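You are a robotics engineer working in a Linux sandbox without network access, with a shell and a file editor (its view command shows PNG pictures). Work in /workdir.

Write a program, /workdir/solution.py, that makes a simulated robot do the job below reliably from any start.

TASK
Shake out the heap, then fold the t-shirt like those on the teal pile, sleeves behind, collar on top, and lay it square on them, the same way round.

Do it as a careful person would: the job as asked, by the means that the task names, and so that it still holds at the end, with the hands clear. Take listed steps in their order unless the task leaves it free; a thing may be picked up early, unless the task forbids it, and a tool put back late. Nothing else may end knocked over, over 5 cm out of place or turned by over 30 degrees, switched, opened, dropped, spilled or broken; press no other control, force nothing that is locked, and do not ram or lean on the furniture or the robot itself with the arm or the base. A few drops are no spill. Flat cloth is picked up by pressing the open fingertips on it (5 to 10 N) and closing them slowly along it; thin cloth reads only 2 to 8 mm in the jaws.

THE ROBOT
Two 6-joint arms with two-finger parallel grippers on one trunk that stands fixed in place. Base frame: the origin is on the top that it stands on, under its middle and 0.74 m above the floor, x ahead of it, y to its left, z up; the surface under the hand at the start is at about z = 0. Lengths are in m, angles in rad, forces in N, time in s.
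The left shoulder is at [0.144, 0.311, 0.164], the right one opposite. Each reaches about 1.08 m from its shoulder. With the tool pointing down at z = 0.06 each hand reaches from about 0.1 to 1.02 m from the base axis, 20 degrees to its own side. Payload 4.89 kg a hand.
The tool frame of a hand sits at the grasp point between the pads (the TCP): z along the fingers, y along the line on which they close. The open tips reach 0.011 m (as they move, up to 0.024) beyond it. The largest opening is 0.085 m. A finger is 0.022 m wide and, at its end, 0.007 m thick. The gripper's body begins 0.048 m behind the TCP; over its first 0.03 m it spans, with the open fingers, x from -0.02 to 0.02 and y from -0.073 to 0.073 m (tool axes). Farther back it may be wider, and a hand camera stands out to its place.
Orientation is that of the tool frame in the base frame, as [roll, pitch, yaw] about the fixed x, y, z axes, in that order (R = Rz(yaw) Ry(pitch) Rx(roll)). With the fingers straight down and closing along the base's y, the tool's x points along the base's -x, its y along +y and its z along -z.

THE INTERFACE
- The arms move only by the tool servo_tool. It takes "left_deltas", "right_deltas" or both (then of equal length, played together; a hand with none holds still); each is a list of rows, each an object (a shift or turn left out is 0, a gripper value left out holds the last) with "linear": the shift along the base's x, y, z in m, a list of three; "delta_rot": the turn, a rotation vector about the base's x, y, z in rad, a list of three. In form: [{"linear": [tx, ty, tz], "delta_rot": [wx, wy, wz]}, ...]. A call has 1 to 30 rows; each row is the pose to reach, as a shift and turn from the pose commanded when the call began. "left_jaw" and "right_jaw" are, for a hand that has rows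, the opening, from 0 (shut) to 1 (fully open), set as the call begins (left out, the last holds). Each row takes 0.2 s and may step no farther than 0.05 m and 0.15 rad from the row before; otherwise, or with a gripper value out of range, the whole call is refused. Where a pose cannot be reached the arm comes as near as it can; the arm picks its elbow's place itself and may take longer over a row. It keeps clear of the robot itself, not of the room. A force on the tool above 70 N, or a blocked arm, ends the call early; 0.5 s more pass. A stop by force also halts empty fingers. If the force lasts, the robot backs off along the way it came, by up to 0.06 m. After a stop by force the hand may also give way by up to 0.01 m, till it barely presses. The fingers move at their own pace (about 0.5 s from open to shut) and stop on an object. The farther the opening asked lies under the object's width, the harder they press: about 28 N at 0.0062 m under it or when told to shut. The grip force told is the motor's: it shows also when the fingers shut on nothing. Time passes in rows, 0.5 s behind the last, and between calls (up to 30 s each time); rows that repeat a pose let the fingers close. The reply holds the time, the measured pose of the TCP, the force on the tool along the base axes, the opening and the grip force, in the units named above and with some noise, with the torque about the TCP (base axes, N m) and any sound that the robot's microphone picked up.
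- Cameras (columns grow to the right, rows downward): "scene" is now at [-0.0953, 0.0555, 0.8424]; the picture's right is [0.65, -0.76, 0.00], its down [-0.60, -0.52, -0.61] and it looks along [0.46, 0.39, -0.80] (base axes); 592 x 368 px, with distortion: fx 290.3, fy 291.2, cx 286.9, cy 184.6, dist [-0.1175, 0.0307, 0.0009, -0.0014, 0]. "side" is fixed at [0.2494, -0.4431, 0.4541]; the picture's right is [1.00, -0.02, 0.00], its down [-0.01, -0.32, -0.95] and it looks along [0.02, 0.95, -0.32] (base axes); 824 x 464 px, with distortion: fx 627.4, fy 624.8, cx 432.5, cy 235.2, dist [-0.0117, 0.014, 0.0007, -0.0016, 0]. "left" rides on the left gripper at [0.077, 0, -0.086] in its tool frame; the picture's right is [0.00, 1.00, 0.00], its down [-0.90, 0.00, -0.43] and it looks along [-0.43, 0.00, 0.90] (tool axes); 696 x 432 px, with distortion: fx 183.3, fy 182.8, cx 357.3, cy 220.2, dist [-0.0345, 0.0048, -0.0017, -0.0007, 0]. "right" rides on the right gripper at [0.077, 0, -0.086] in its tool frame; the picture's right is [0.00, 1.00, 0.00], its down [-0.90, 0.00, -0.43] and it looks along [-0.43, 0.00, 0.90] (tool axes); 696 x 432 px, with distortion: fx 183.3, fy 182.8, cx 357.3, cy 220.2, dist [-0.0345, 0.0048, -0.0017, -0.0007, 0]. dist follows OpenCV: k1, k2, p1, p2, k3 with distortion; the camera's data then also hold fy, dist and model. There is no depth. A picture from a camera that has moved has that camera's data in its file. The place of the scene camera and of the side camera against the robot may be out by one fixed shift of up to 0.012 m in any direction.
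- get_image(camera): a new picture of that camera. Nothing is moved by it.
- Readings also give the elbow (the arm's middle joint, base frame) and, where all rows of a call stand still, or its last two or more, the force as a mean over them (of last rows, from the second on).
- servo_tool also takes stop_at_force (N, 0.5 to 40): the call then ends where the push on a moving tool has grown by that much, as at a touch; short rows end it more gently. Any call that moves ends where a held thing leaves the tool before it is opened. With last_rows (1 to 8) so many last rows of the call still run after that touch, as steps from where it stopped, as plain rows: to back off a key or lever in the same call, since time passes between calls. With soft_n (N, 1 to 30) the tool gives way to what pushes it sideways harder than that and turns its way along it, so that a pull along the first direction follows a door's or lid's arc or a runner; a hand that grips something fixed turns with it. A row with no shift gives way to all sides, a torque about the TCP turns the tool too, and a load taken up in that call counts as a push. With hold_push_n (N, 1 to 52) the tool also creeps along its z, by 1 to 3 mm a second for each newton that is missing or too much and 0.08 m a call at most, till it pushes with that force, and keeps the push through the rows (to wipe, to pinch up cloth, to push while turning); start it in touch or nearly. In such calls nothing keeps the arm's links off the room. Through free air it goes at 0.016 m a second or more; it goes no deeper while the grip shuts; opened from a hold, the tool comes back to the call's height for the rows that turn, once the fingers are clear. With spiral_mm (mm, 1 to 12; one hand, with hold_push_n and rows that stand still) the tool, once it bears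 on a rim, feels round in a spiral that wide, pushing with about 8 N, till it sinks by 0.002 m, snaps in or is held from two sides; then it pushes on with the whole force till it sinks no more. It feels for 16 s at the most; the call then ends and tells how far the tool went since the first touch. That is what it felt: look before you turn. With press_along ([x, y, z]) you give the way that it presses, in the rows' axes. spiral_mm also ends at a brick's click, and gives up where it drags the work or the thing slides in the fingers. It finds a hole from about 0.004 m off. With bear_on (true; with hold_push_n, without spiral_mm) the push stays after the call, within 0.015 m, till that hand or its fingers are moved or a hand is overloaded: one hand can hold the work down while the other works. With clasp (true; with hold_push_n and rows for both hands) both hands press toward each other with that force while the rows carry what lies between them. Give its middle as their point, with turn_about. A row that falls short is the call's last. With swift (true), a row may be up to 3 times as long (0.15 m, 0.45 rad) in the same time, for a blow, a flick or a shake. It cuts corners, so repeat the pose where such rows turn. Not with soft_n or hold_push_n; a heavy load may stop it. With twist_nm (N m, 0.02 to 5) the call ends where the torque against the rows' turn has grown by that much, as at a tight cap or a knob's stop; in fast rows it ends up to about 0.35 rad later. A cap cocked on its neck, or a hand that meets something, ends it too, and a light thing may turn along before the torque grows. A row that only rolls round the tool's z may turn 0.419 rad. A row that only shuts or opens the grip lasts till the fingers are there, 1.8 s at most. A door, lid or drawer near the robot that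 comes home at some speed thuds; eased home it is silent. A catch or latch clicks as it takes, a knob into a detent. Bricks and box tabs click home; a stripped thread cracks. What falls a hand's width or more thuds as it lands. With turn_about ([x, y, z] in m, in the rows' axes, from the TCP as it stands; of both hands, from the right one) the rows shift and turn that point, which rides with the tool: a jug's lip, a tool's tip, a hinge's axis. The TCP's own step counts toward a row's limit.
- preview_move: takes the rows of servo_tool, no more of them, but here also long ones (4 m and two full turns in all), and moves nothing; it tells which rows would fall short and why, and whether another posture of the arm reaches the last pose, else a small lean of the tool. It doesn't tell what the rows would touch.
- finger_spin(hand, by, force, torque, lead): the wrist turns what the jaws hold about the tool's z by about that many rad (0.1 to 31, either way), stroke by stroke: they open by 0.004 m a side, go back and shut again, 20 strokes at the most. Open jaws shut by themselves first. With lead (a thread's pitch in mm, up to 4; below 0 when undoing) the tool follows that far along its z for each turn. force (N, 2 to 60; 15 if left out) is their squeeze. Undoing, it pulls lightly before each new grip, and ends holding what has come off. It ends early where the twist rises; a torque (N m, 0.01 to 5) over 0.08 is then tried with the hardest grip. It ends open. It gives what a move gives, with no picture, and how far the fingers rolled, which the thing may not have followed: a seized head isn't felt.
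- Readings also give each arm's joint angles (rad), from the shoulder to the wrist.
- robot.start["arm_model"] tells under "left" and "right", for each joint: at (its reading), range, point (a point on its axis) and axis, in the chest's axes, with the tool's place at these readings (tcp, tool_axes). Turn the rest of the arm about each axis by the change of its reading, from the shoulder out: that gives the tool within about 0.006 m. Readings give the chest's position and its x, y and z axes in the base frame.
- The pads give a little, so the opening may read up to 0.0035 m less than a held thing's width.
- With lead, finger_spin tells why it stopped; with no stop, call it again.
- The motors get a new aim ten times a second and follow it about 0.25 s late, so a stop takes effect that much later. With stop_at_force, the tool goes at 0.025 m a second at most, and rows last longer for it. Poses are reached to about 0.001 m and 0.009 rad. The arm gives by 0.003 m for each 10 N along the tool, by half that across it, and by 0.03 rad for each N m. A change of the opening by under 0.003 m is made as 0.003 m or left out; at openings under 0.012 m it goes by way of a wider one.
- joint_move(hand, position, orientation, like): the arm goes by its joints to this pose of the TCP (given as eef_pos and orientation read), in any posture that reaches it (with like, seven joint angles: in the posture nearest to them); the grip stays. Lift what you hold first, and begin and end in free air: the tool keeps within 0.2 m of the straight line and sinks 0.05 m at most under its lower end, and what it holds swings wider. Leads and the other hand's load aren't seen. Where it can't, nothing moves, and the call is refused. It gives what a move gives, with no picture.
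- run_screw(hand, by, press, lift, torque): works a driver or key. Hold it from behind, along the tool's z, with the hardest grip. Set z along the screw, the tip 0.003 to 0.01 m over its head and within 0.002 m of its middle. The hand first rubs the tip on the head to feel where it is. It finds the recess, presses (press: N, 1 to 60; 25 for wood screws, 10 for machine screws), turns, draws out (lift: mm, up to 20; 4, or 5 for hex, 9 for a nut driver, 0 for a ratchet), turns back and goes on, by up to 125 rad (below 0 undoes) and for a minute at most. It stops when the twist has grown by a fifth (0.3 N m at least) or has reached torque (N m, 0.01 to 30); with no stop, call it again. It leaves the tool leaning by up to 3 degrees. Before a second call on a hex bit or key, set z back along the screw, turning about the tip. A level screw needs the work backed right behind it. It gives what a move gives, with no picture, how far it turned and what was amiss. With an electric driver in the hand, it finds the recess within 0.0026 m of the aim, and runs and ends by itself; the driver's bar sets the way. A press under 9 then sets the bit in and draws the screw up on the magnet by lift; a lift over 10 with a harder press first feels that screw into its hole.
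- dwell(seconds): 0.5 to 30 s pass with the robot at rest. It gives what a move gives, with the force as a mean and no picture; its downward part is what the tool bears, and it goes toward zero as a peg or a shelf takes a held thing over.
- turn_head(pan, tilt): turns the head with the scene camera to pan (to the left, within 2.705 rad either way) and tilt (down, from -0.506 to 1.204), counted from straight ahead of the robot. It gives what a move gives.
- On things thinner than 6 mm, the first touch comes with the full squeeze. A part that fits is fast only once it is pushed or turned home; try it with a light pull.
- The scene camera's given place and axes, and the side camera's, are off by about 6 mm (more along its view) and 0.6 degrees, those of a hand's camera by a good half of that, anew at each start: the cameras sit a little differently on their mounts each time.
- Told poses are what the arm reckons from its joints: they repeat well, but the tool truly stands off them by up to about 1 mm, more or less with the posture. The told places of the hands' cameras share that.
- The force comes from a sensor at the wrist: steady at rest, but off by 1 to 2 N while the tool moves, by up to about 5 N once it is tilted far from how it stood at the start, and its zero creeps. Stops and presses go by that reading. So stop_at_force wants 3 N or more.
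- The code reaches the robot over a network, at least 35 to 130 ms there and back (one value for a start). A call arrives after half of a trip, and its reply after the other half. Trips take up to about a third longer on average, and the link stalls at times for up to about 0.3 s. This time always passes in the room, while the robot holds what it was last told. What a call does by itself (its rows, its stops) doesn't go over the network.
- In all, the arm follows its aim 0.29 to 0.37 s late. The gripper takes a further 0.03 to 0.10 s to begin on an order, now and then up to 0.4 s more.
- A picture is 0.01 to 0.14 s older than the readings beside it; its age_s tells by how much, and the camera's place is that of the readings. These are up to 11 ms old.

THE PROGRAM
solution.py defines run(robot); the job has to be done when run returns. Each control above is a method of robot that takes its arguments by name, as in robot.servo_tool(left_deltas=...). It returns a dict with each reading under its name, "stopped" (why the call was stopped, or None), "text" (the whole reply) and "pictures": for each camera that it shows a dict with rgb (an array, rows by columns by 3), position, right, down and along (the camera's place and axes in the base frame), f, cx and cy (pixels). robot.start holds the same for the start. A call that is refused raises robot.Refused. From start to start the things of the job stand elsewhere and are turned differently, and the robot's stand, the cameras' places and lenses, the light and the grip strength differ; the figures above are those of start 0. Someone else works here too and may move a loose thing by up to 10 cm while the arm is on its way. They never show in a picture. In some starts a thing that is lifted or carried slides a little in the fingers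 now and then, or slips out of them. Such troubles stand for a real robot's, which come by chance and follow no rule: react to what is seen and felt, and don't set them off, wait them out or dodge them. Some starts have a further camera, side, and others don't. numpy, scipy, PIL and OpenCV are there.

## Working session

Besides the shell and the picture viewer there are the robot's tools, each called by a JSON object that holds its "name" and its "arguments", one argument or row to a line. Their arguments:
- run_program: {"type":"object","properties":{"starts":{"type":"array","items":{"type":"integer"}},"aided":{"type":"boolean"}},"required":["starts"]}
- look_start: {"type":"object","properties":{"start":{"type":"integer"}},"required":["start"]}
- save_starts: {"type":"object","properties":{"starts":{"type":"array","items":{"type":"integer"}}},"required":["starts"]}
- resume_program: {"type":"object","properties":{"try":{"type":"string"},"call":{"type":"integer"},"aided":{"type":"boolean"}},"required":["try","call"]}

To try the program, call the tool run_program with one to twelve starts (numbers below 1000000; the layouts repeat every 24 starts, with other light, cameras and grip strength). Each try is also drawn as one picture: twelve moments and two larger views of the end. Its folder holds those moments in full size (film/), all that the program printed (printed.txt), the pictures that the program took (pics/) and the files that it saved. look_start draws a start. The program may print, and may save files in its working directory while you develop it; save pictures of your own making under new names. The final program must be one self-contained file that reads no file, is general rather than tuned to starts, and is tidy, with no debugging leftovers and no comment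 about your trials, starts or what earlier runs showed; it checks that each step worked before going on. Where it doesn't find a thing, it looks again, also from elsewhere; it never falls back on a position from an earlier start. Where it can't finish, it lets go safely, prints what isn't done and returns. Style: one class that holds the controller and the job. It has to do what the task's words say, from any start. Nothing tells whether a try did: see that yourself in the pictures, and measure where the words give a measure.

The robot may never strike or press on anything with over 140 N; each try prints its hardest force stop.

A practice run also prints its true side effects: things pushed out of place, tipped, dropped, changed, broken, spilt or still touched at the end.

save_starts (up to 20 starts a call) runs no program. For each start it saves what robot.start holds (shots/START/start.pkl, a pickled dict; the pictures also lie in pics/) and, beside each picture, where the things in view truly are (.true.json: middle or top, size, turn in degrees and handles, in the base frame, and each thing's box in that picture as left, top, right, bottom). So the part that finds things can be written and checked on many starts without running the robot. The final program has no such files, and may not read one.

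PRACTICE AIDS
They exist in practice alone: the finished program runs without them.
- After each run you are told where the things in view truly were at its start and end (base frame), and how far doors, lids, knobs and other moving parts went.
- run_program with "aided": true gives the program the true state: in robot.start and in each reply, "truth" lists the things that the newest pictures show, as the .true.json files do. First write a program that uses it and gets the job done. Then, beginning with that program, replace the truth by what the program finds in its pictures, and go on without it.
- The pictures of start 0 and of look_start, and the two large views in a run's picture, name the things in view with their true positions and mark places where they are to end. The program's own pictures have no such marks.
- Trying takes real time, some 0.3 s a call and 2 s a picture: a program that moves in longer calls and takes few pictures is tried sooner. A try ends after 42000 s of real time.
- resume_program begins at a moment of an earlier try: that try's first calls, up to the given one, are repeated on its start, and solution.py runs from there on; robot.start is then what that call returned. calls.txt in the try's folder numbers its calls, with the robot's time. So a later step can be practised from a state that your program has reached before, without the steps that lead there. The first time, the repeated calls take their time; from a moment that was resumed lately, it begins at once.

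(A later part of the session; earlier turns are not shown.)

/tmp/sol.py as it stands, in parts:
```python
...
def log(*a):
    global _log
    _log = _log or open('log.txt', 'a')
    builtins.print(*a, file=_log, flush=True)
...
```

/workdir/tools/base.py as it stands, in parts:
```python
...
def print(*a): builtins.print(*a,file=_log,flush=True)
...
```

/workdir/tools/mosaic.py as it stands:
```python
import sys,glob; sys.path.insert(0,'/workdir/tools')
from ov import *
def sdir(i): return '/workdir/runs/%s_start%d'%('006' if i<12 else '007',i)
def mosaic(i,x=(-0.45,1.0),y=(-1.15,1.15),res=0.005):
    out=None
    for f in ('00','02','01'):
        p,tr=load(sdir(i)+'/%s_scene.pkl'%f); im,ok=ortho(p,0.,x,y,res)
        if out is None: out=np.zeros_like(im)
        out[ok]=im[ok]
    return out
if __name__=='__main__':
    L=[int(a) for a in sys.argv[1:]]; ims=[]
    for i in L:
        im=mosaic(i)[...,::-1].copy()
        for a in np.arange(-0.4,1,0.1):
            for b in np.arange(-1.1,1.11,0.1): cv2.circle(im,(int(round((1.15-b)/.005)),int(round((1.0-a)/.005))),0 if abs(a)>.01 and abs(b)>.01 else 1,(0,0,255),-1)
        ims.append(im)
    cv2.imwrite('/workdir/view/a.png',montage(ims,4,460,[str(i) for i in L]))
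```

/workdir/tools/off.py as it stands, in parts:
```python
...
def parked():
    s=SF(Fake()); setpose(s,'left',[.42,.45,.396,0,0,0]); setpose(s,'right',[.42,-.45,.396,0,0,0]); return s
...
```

View /workdir/view/a.png

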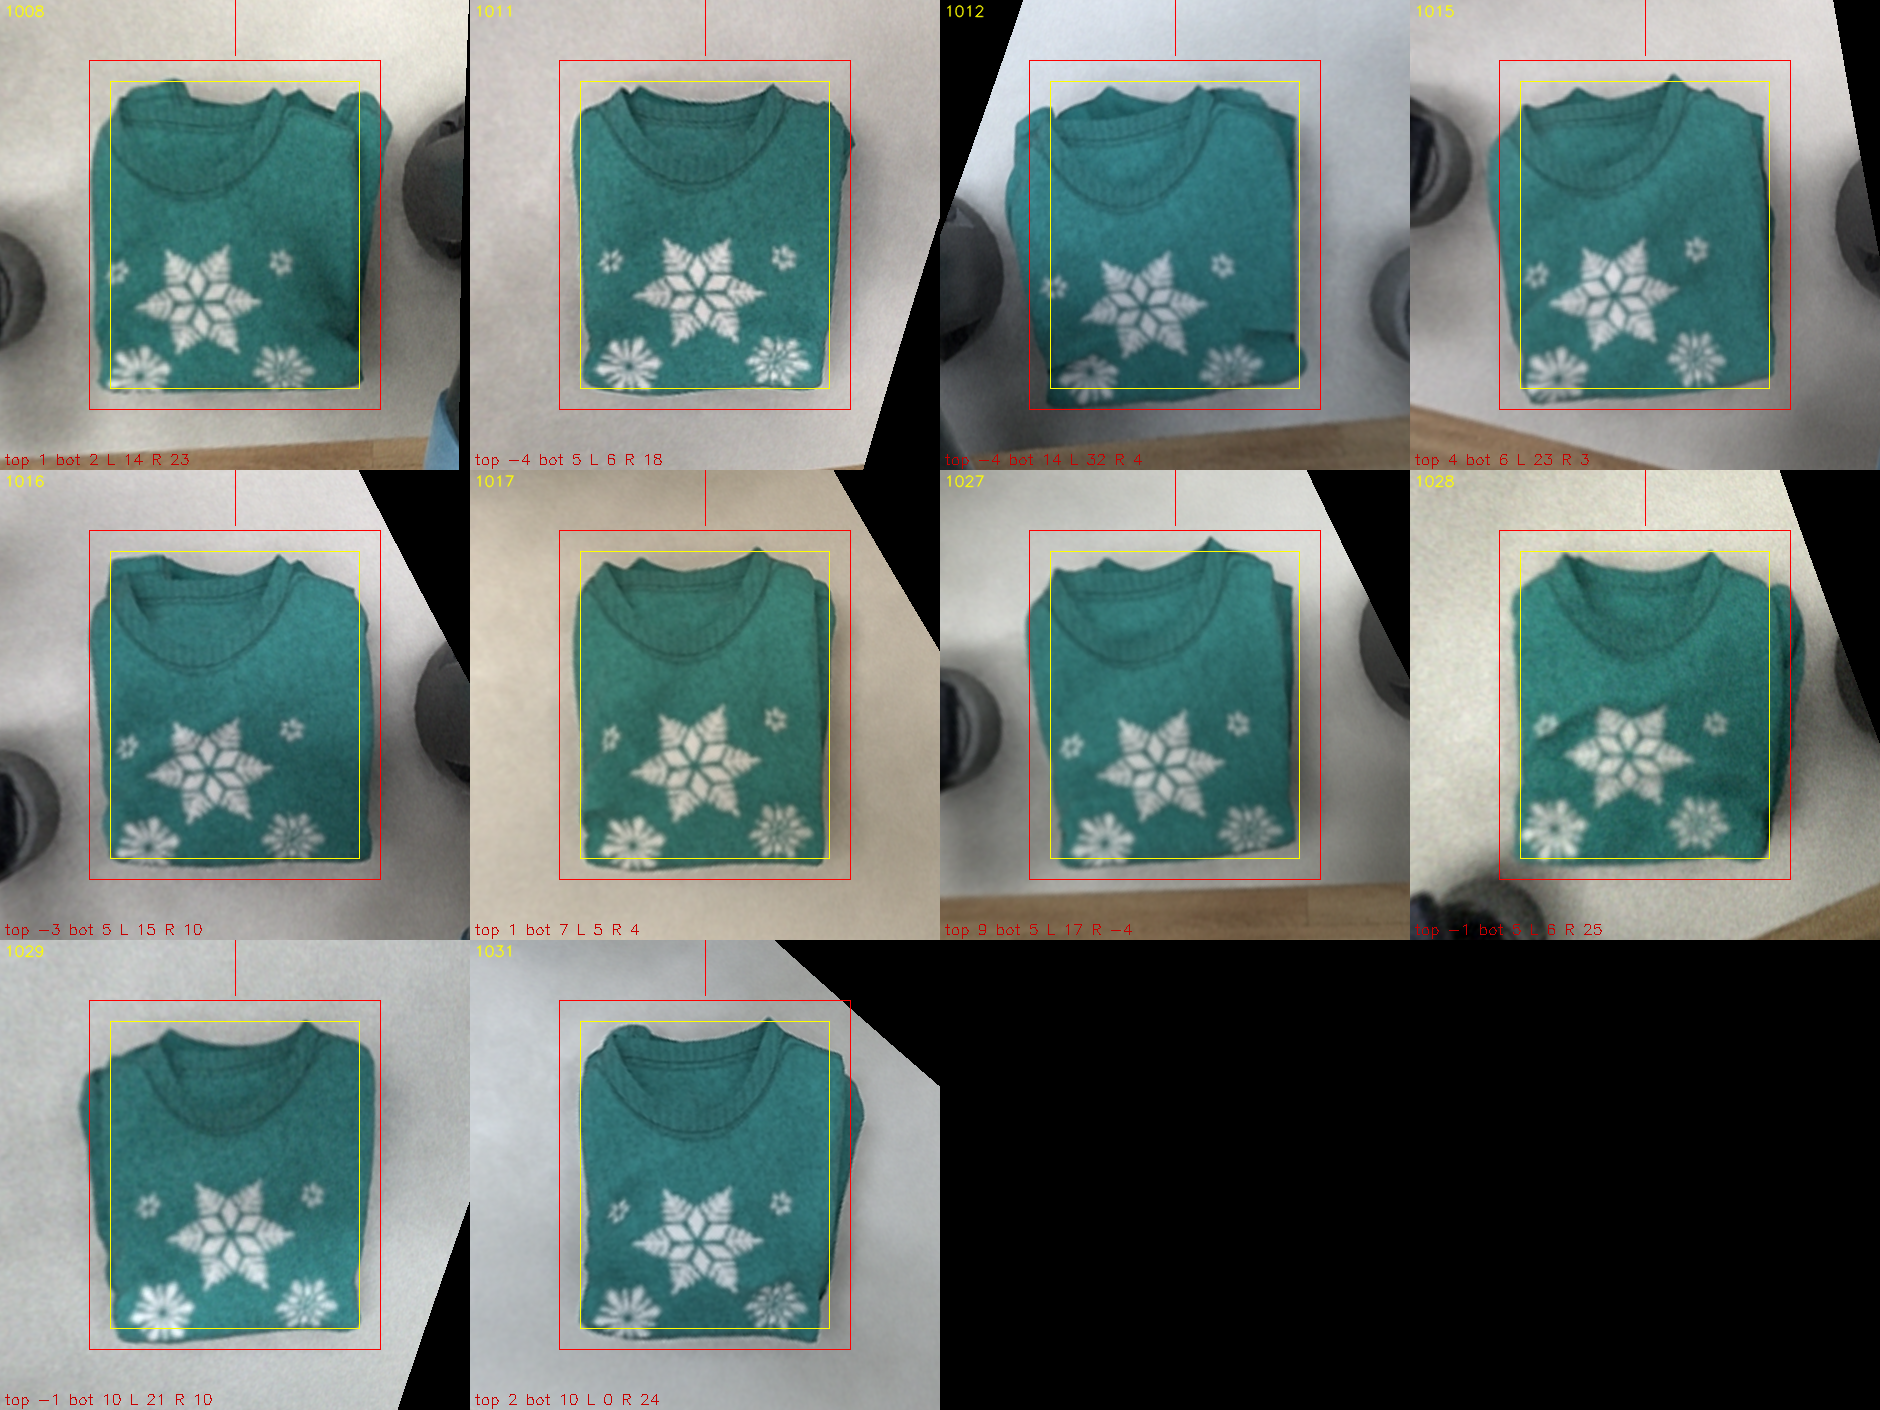

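```bash
cd /workdir && cat tools/hang.py tools/off.py; grep -h -A2 "PLAN stack" runs/026*/log.txt
```

```text
"""hang.py run starts: the hanging packet redrawn in the plane of the grips; picture left = left of the pile's heading"""
from off import *
import os,re
s=parked(); ims=[];lab=[]
for n in sys.argv[2].split(','):
    d='/workdir/runs/%s_start%s'%(sys.argv[1],n)
    l=[x for x in open(d+'/log.txt') if 'dwell' in x][0]; a=[np.array(x.split(),float) for x in re.findall(r'[LR] \[([^\]]+)\]',l)]
    for name in ('stack_hangsi','stack_hangsc'):
        fs=sorted(glob.glob(d+'/[0-9][0-9]_'+name+'*.pkl'))
        if not fs: ims.append(np.zeros((400,300,3),'u1')); lab.append(n); continue
        p=load(fs[-1])[0]; P=p['pile']; ax=s.axes(P['heading'])
        for k in ('position','right','down','along'): p[k]=np.array(p[k])
        c=(a[0]+a[1])[:3]/2; t=np.arange(0.15,-0.15,-0.001); ty=np.arange(0.1,-0.3,-0.001)
        u,v,_=s.project(p,c+t[None,:,None]*np.r_[ax[1],0]+ty[:,None,None]*[0,0,1]); im=np.ascontiguousarray(np.clip(cv2.remap(p['rgb'],u.astype('f4'),v.astype('f4'),cv2.INTER_CUBIC)[...,::-1]*1.4,0,255).astype('u1'))
        for q,h in zip(a,'LR'):
            x=int(150-1000*(q[:2]-c[:2])@ax[1]); cv2.line(im,(x,100),(x,400),(0,255,255)); cv2.putText(im,h+' %.2f %.2f'%tuple(ax@q[4:]),(x-60,390),0,0.45,(0,0,255))
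        ims.append(im); lab.append(n+' '+name)
cv2.imwrite('/workdir/view/a.png',montage(ims,6,300,lab))
import sys,glob,pickle,time; sys.path.insert(0,'/workdir/tools')
import numpy as np, cv2
from mosaic import sdir, load, mosaic, montage
np.set_printoptions(precision=3,suppress=True,linewidth=200)
NS={}; exec(compile(''.join(open(f).read() for f in sorted(glob.glob('/workdir/src/[a-y]_*.py'))),'sol','exec'),NS); SF=NS['ShirtFolder']
from scipy.spatial.transform import Rotation
def setpose(s,h,pose):
    pose=np.array(pose,float); P,R=s.frame(pose); q,_=s.arm(h,pose)
    s.state[h+'_eef_pos']=P.tolist(); s.state[h+'_orientation']=Rotation.from_matrix(R).as_euler('xyz').tolist()
    s.state[h+'_joint angles']=[float(q['q1']),0,0,0,0,0,float(q['q6'])]
class Fake:
    def __init__(s): s.start={}; s.next=None
    def get_image(s,camera): return {'pictures':{camera:s.next}}
def parked():
    s=SF(Fake()); setpose(s,'left',[.42,.45,.396,0,0,0]); setpose(s,'right',[.42,-.45,.396,0,0,0]); return s
def pic(s,f,cam): s.robot.next=load(f)[0]; return s.picture(cam)
def survey(s,i): return [pic(s,sdir(i)+'/%s.pkl'%f,f[3:]) for f in ('00_scene','01_scene','02_scene','03_left','04_right')]
PLAN stack cost 4.5 apart 0.006
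PLAN   left slack 0.011 [ 0.419  0.081  0.003 -2.887  0.28  -0.082] [-0.024 -0.138  0.069 -1.627  0.35  -0.008] spin 72 leans 0.29 0.35
PLAN   right slack 0.017 [ 0.293  0.048  0.002  0.255 -0.083 -0.177] [-0.031 -0.268  0.069  1.515 -0.53  -0.008] spin 72 leans 0.20 0.53
--
PLAN stack cost 3.4 apart 0.011
PLAN   left slack 0.047 [ 0.315 -0.09   0.006 -2.155  0.151  0.5  ] [ 0.454  0.246  0.068 -1.7   -0.149  0.219] spin 26 leans 0.52 0.26
PLAN   right slack 0.007 [ 0.253 -0.185  0.001  0.987 -0.125  0.083] [ 0.44   0.133  0.068  1.442 -0.149 -0.181] spin 26 leans 0.15 0.23
--
PLAN stack cost 5.1 apart 0.004
PLAN   left slack 0.034 [ 0.352 -0.108  0.005 -2.661 -0.263 -0.306] [ 0.008  0.146  0.07  -1.659 -0.271 -0.013] spin 57 leans 0.40 0.27
PLAN   right slack 0.035 [ 0.463 -0.05   0.006  0.481  0.513  0.098] [ 0.019  0.27   0.07   1.483  0.829 -0.013] spin 57 leans 0.52 0.83
--
PLAN stack cost 5.0 apart 0.014
PLAN   left slack 0.008 [ 0.377  0.064  0.003 -2.826  0.284 -0.065] [-0.081 -0.153  0.069 -1.324  0.565  0.037] spin 86 leans 0.29 0.57
PLAN   right slack 0.006 [ 0.26   0.026  0.003  0.315 -0.191 -0.22 ] [-0.051 -0.273  0.069  1.817 -0.535  0.037] spin 86 leans 0.29 0.54
--
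PLAN stack cost 4.3 apart 0.003
PLAN   left slack 0.021 [ 0.395  0.065  0.003 -2.869  0.281 -0.077] [ 0.017 -0.132  0.071 -1.624  0.447  0.289] spin 71 leans 0.29 0.53
PLAN   right slack 0.017 [ 0.273  0.03   0.002  0.272 -0.08  -0.178] [ 0.01  -0.258  0.071  1.518 -0.331  0.473] spin 71 leans 0.20 0.58
--
PLAN stack cost 3.7 apart 0.010
PLAN   left slack 0.010 [ 0.338 -0.121  0.006 -2.028  0.086  0.515] [ 0.44   0.177  0.071 -1.535 -0.15   0.195] spin 28 leans 0.52 0.25
PLAN   right slack 0.020 [ 0.286 -0.227  0.002  1.113 -0.079  0.178] [ 0.444  0.06   0.071  1.606 -0.15  -0.205] spin 28 leans 0.20 0.25
--
PLAN stack cost 4.5 apart 0.016
PLAN   left slack 0.004 [ 0.355  0.087  0.003 -0.555 -0.133  0.259] [-0.046 -0.131  0.07  -1.601  0.57  -0.005] spin -60 leans 0.29 0.57
PLAN   right slack 0.014 [ 0.452  0.027  0.003  2.586  0.292 -0.004] [-0.049 -0.246  0.07   1.541 -0.27  -0.005] spin -60 leans 0.29 0.27
--
PLAN stack cost 2.8 apart 0.018
PLAN   left slack 0.053 [ 0.464  0.024  0.002 -2.771  0.171 -0.094] [ 0.092 -0.114  0.07  -1.989  0.434  0.236] spin 45 leans 0.20 0.49
PLAN   right slack 0.013 [ 0.348 -0.021  0.003  0.371 -0.179 -0.23 ] [ 0.041 -0.228  0.07   1.152 -0.16   0.236] spin 45 leans 0.29 0.29
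--
PLAN stack cost 3.2 apart 0.019
PLAN   left slack 0.009 [ 0.3   -0.056  0.006 -1.922  0.031  0.521] [ 0.42   0.24   0.071 -1.655 -0.008  0.154] spin 15 leans 0.52 0.15
PLAN   right slack 0.016 [ 0.256 -0.176  0.002  1.22  -0.098  0.169] [ 0.409  0.112  0.071  1.487 -0.149 -0.187] spin 15 leans 0.20 0.24
--
PLAN stack cost 10.4 apart 0.008
PLAN   left slack 0.018 [ 0.303 -0.161  0.008 -2.061  0.162  0.622] [ 0.402  0.183  0.071 -1.342 -0.346 -0.034] spin 41 leans 0.64 0.35
PLAN   right slack -0.005 [ 0.247 -0.265  0.003  1.081 -0.015  0.291] [ 0.428  0.068  0.071  1.799  0.151 -0.331] spin 41 leans 0.29 0.36
```

```bash
cd /workdir && tools/py tools/v.py 026 1008,1012,1015,1017,1027,1031 480 4 r:stack_hangle r:stack_hangri
```

```text
(no output)
```

View /workdir/view/a.png

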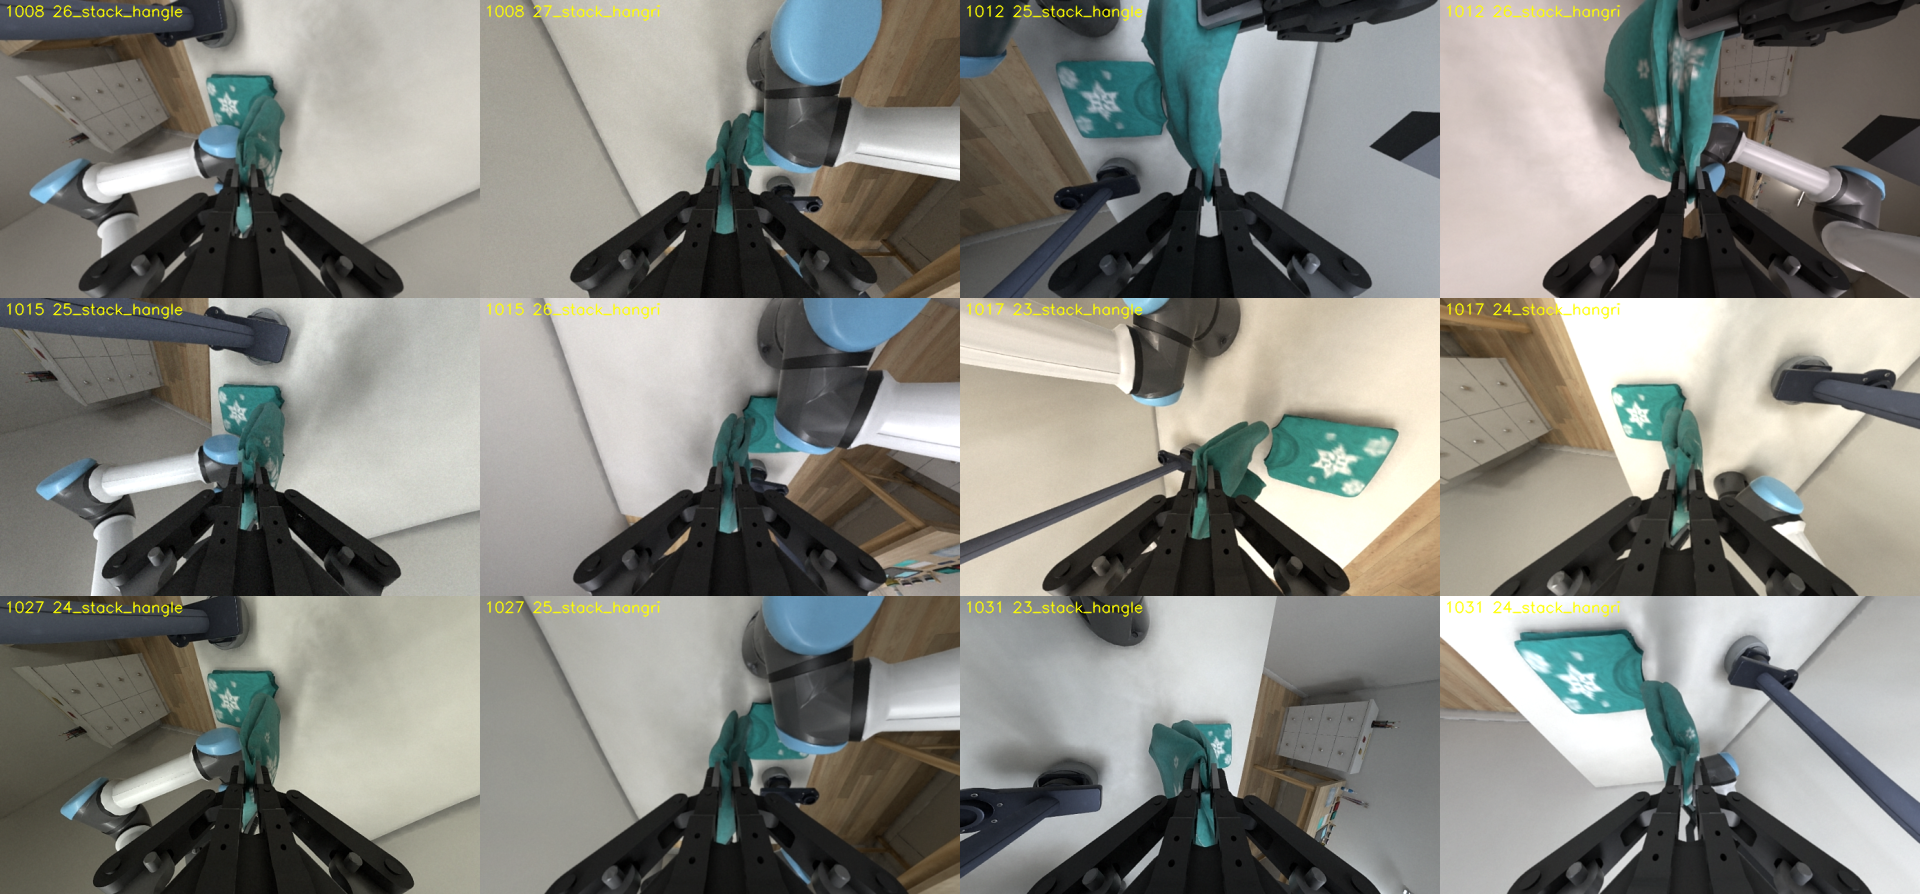

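```bash
cd /workdir && SKIP=1 tools/py tools/v.py 026 all 480 4 r:stack_downsc r:stack_hangsc
```

```text
(no output)
```

View /workdir/view/a.png

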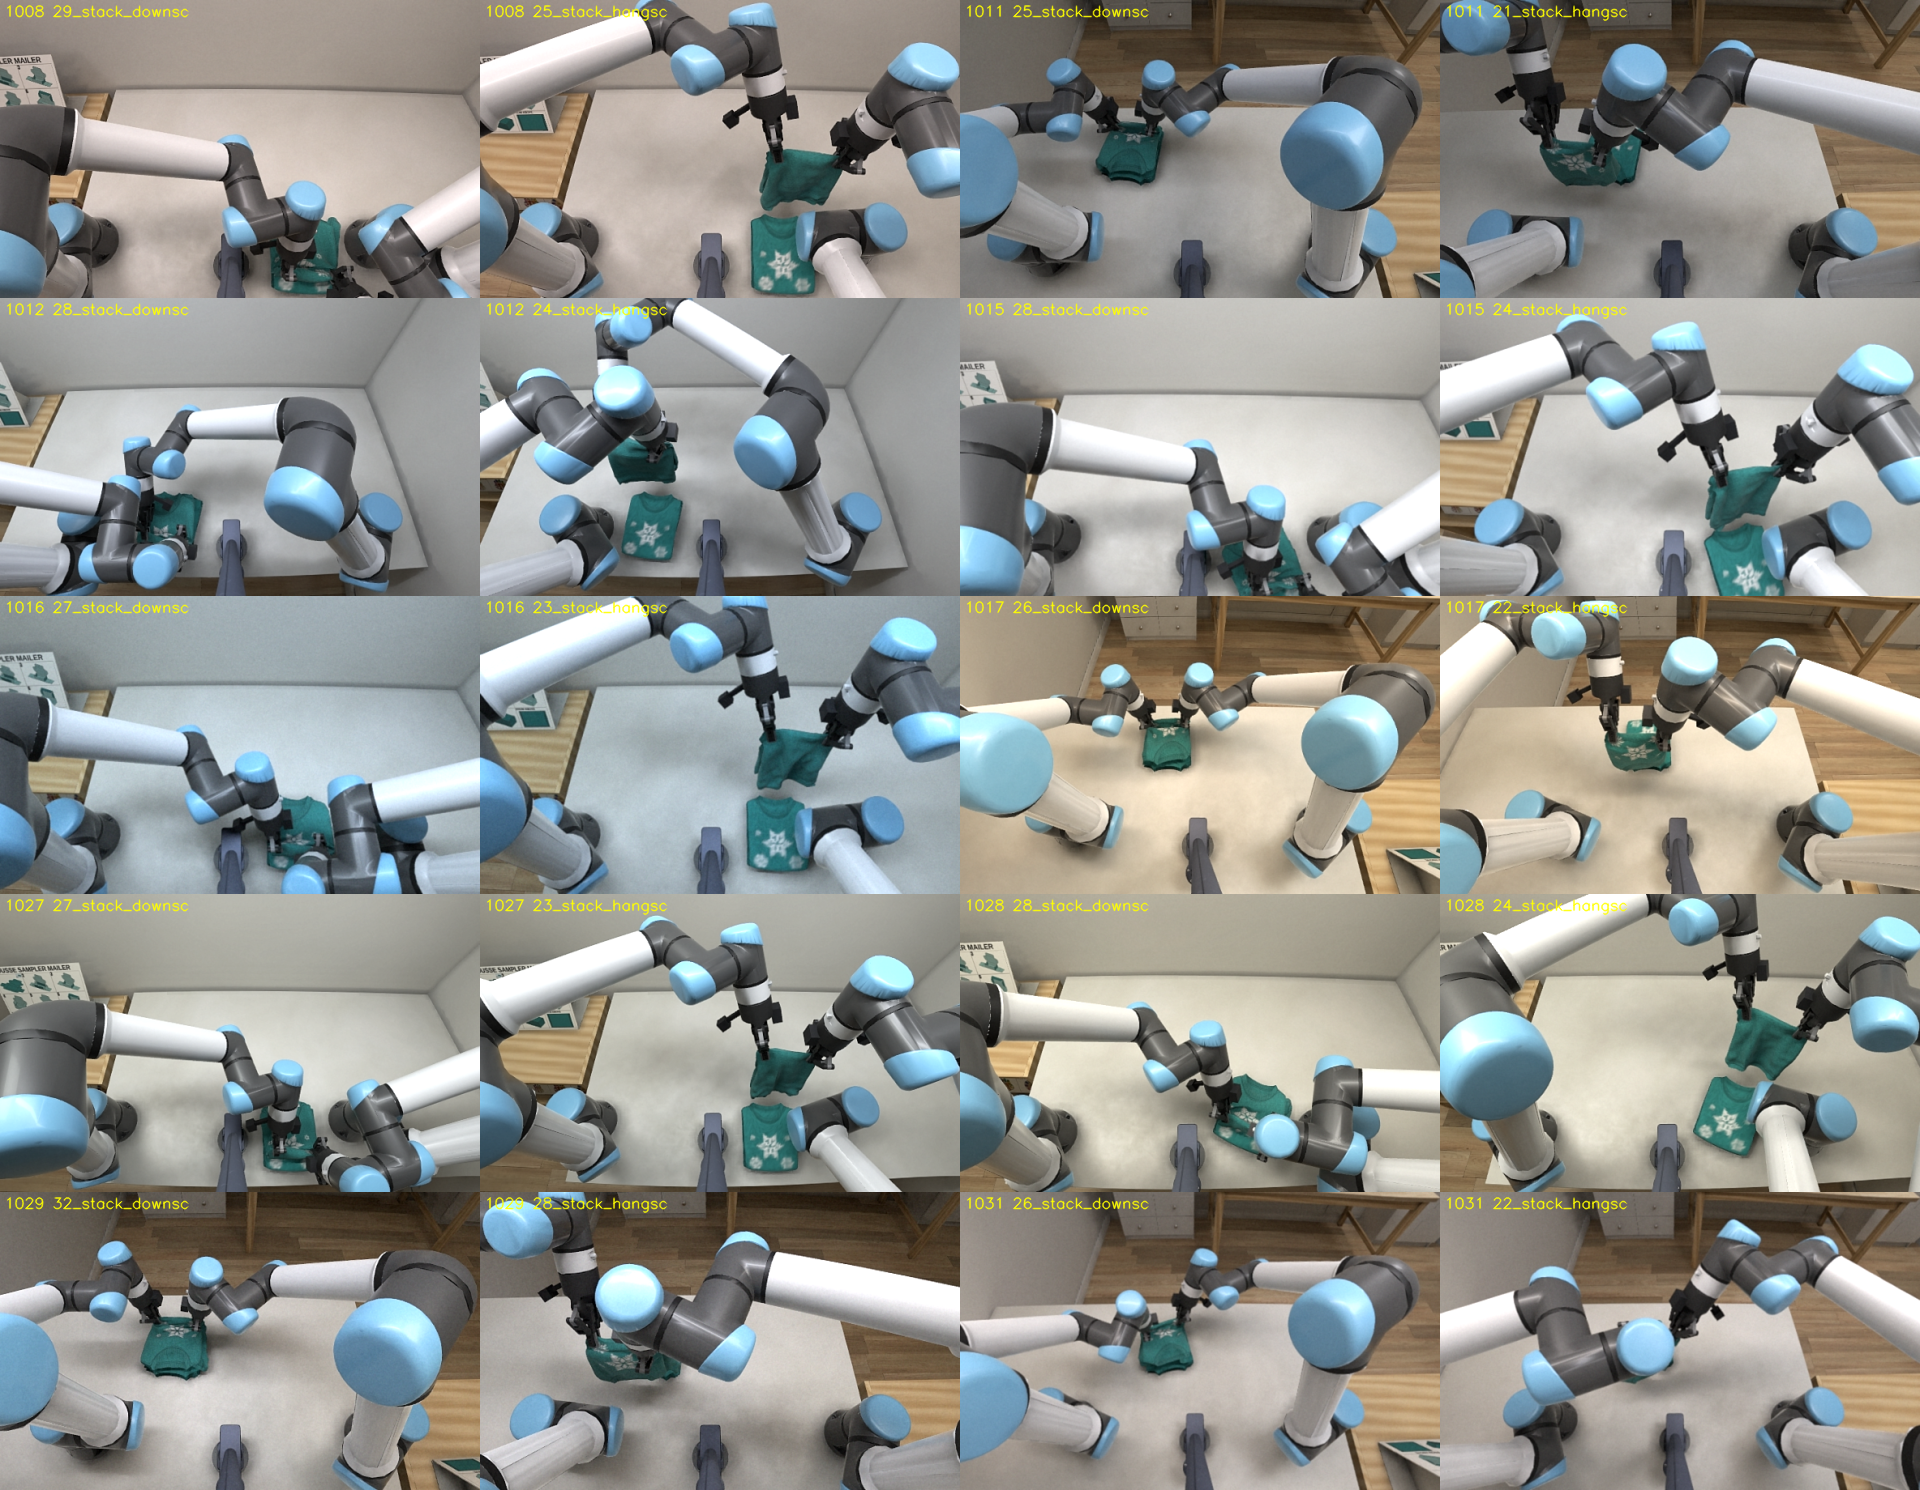

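```bash
cd /workdir && cat > tools/leans.py <<'E'
from off import *
import re
s=parked()
for d in sorted(glob.glob('/workdir/runs/'+sys.argv[1]+'*'),key=lambda d:int(d.split('start')[1])):
    L=open(d+'/log.txt').read().split('\n')
    i=[k for k,l in enumerate(L) if l.startswith('PINCH stack')]
    if not i: continue
    i=i[0]; out=d.split('start')[1]+' '+L[i][12:]
    P=lambda l:[np.array(x.split(),float) for x in re.findall(r'[LR] \[([^\]]+)\]',l)]
    j=[k for k in range(i,len(L)) if 'dwell' in L[k]][0]
    for k in (i-1,j,j+1):
        a,b=P(L[k]); l=(a-b)[:2]; n=np.linalg.norm(l); l/=n; f=np.array([l[1],-l[0]])
        out+=' | n%.0f dz%3.0f lat %5.2f %5.2f fwd %5.2f %5.2f'%(1000*n,1000*(a[2]-b[2]),a[4:]@l,b[4:]@l,a[4:]@f,b[4:]@f)
    print(out)
E
tools/py tools/leans.py 026; sed -n '/STEP stack/,/DONE stack/p' runs/026_start1027/log.txt | cut -c1-230
```

```text
1008 [0.0092, 0.0095] | n130 dz  2 lat  0.25 -0.13 fwd  0.15  0.16 | n131 dz  1 lat  0.31 -0.00 fwd  0.43 -0.05 | n130 dz  1 lat  0.01 -0.04 fwd  0.35 -0.53
1011 [0.0083, 0.0077] | n112 dz  3 lat  0.50  0.00 fwd -0.16 -0.16 | n113 dz  0 lat  0.09 -0.41 fwd  0.53 -0.09 | n115 dz -2 lat  0.19 -0.21 fwd -0.17 -0.12
1012 [0.0086, 0.0086] | n125 dz -1 lat  0.37 -0.51 fwd -0.15 -0.16 | n124 dz  1 lat  0.04 -0.06 fwd  0.27 -0.83 | n125 dz -1 lat  0.04 -0.06 fwd  0.27 -0.82
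1015 [0.01, 0.0088] | n124 dz  0 lat  0.25 -0.25 fwd  0.15  0.16 | n124 dz  1 lat  0.23 -0.11 fwd  0.50 -0.02 | n125 dz  0 lat -0.11  0.18 fwd  0.56 -0.51
1016 [0.0083, 0.0083] | n127 dz  1 lat  0.25 -0.13 fwd  0.15  0.16 | n128 dz  1 lat  0.31 -0.01 fwd  0.43 -0.05 | n127 dz  0 lat  0.31  0.45 fwd  0.43 -0.36
1017 [0.0089, 0.0084] | n116 dz  4 lat  0.50  0.13 fwd -0.16 -0.16 | n118 dz  0 lat -0.02 -0.21 fwd  0.54 -0.15 | n117 dz -1 lat  0.20 -0.20 fwd -0.14 -0.16
1027 [0.008, 0.0083] | n114 dz  1 lat  0.26 -0.25 fwd  0.16  0.15 | n116 dz -1 lat  0.30 -0.01 fwd  0.43 -0.05 | n114 dz  0 lat  0.02 -0.01 fwd  0.57 -0.27
1028 [0.0079, 0.0086] | n125 dz  0 lat  0.12 -0.26 fwd  0.15  0.16 | n126 dz -1 lat  0.40 -0.07 fwd  0.29 -0.04 | n126 dz  1 lat  0.39  0.15 fwd  0.30 -0.24
1029 [0.0093, 0.0093] | n127 dz  4 lat  0.51  0.12 fwd -0.15 -0.15 | n127 dz -1 lat  0.05 -0.15 fwd  0.53 -0.27 | n128 dz -1 lat  0.15 -0.20 fwd -0.01 -0.14
1031 [0.0086, 0.0086] | n116 dz  3 lat  0.62  0.25 fwd -0.16 -0.15 | n118 dz -1 lat -0.21 -0.58 fwd -0.51  0.21 | n120 dz -3 lat  0.03 -0.36 fwd -0.34  0.08
STEP stack 195.0 ()
    servo_tool 6 t 197.2 real 8 L [ 0.263 -0.031  0.149 -0.575 -0.532 -0.077] [-0.3, 0.7, -0.8] 0.0252 R [-0.046 -0.145  0.249  2.502 -0.012 -0.004] [-0.1, -0.8, 0.1] 0.0852 
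    servo_tool 3 t 198.7 real 1 L [ 0.424 -0.037  0.264 -0.997 -0.172 -0.298] [-0.6, -0.4, -0.6] 0.0852 R [-0.046 -0.145  0.25   2.5   -0.006 -0.003] [-0.4, -0.7, 0.5] 0.0852 
BOX stack [ 0.356 -0.02 ] 1.016 [0.224 0.168]
SIZE stack [0.224 0.171]
PLAN stack cost 4.5 apart 0.016
PLAN   left slack 0.004 [ 0.355  0.087  0.003 -0.555 -0.133  0.259] [-0.046 -0.131  0.07  -1.601  0.57  -0.005] spin -60 leans 0.29 0.57
PLAN   right slack 0.014 [ 0.452  0.027  0.003  2.586  0.292 -0.004] [-0.049 -0.246  0.07   1.541 -0.27  -0.005] spin -60 leans 0.29 0.27
    servo_tool 9 t 203.1 real 4 L [ 0.354  0.087  0.089 -0.559 -0.135  0.258] [-0.3, 1.0, 0.3] 0.0592 R [ 0.452  0.027  0.089  2.589  0.295 -0.003] [-1.2, -1.4, 0.6] 0.0592 
    servo_tool 3 t 205.4 real 40 L [ 0.355  0.086  0.004 -0.559 -0.134  0.259] [-0.2, 0.8, 1.7] 0.0592 R [ 0.452  0.026  0.003  2.589  0.296 -0.004] [-0.3, -0.3, 1.9] 0.0597 
    servo_tool 1 t 206.6 real 31 L [ 0.355  0.086  0.005 -0.557 -0.132  0.262] [-0.7, 0.7, 4.8] 0.0423 R [ 0.452  0.026  0.005  2.589  0.294 -0.002] [-0.1, -1.4, 8.0] 0.0428 
    servo_tool 1 t 208.0 real 43 L [ 0.355  0.085  0.007 -0.555 -0.131  0.266] [-1.2, -1.1, 8.2] 0.0272 R [0.452 0.026 0.007 2.588 0.294 0.006] [-1.8, -0.7, 9.6] 0.0275 
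    servo_tool 1 t 209.3 real 49 L [ 0.356  0.086  0.008 -0.556 -0.133  0.264] [-1.3, 0.3, 9.2] 0.0151 R [ 0.452  0.026  0.008  2.587  0.294 -0.002] [-1.3, -1.7, 7.8] 0.0136 
    servo_tool 1 t 215.1 real 215 L [ 0.355  0.086  0.009 -0.555 -0.138  0.268] [-0.4, -0.5, 9.7] 0.008 R [ 0.452  0.027  0.008  2.588  0.292 -0.   ] [-1.4, -0.4, 7.6] 0.0083 
PINCH stack [0.008, 0.0083]
    servo_tool 24 t 220.9 real 142 L [ 0.169 -0.137  0.301 -1.6    0.438  0.283] [-0.5, -0.5, 0.5] 0.0071 R [ 0.165 -0.253  0.302  1.538 -0.055 -0.007] [-0.4, 0.2, -0.5] 0.008 
    dwell 0 t 222.0 real 29 L [ 0.169 -0.137  0.301 -1.601  0.438  0.284] [-0.3, -0.3, 0.6] 0.0071 R [ 0.165 -0.253  0.302  1.538 -0.055 -0.007] [-0.2, 0.0, -0.4] 0.008 
    servo_tool 16 t 226.3 real 95 L [-0.045 -0.132  0.07  -1.603  0.569 -0.002] [0.3, -1.3, 1.5] 0.0071 R [-0.049 -0.246  0.07   1.536 -0.274  0.   ] [0.6, -0.1, -0.1] 0.0077 
    servo_tool 5 t 228.2 real 26 L [-0.025 -0.131  0.187 -1.601  0.57  -0.01 ] [-0.5, -0.8, 0.5] 0.0304 R [-0.06  -0.246  0.192  1.546 -0.262 -0.013] [-0.2, -0.2, -0.7] 0.0296 
DONE stack 228.2 [array([ 0.013, -0.19 ]), np.float64(-0.03010798051250716), array([0.218, 0.177]), np.float64(0.0355534857253494)]
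```

```bash
cd /workdir && tools/py tools/sides.py 026; O=b tools/py tools/v.py 026 1008,1011,1012,1013,1015,1016,1017,1027,1028,1029,1031 320 6 spread_out_look#-1 fold_side_look#-1 halve_look#-1
```

```text
1008   91/ -89   92/ -94   90/ -92   92/ -90   88/ -90   85/ -90
1011   75/ -90   81/ -91   80/ -90   81/ -88   83/ -85   84/ -84
1012   93/ -84   92/ -89   89/ -90   88/ -93   84/ -93   81/ -90
1013   82/ -99   84/-103   85/-105   88/-105   91/ -95   89/ -88
1015   90/ -87   89/ -90   87/ -87   88/ -83   87/ -83   85/ -76
1016   72/ -96   75/-100   77/-102   78/-103   77/ -92   78/ -92
1017   79/ -84   84/ -86   80/ -87   81/ -89   80/ -90   82/ -89
1027   82/ -85   85/ -85   82/ -84   83/ -84   83/ -83   82/ -81
1028   77/ -87   85/ -94   85/ -91   86/ -94   86/ -94   85/ -90
1029   82/ -95   81/ -93   82/ -93   86/ -92   87/ -90   87/ -86
1031   81/ -86   82/ -85   81/ -86   82/ -86   86/ -83   85/ -78
```

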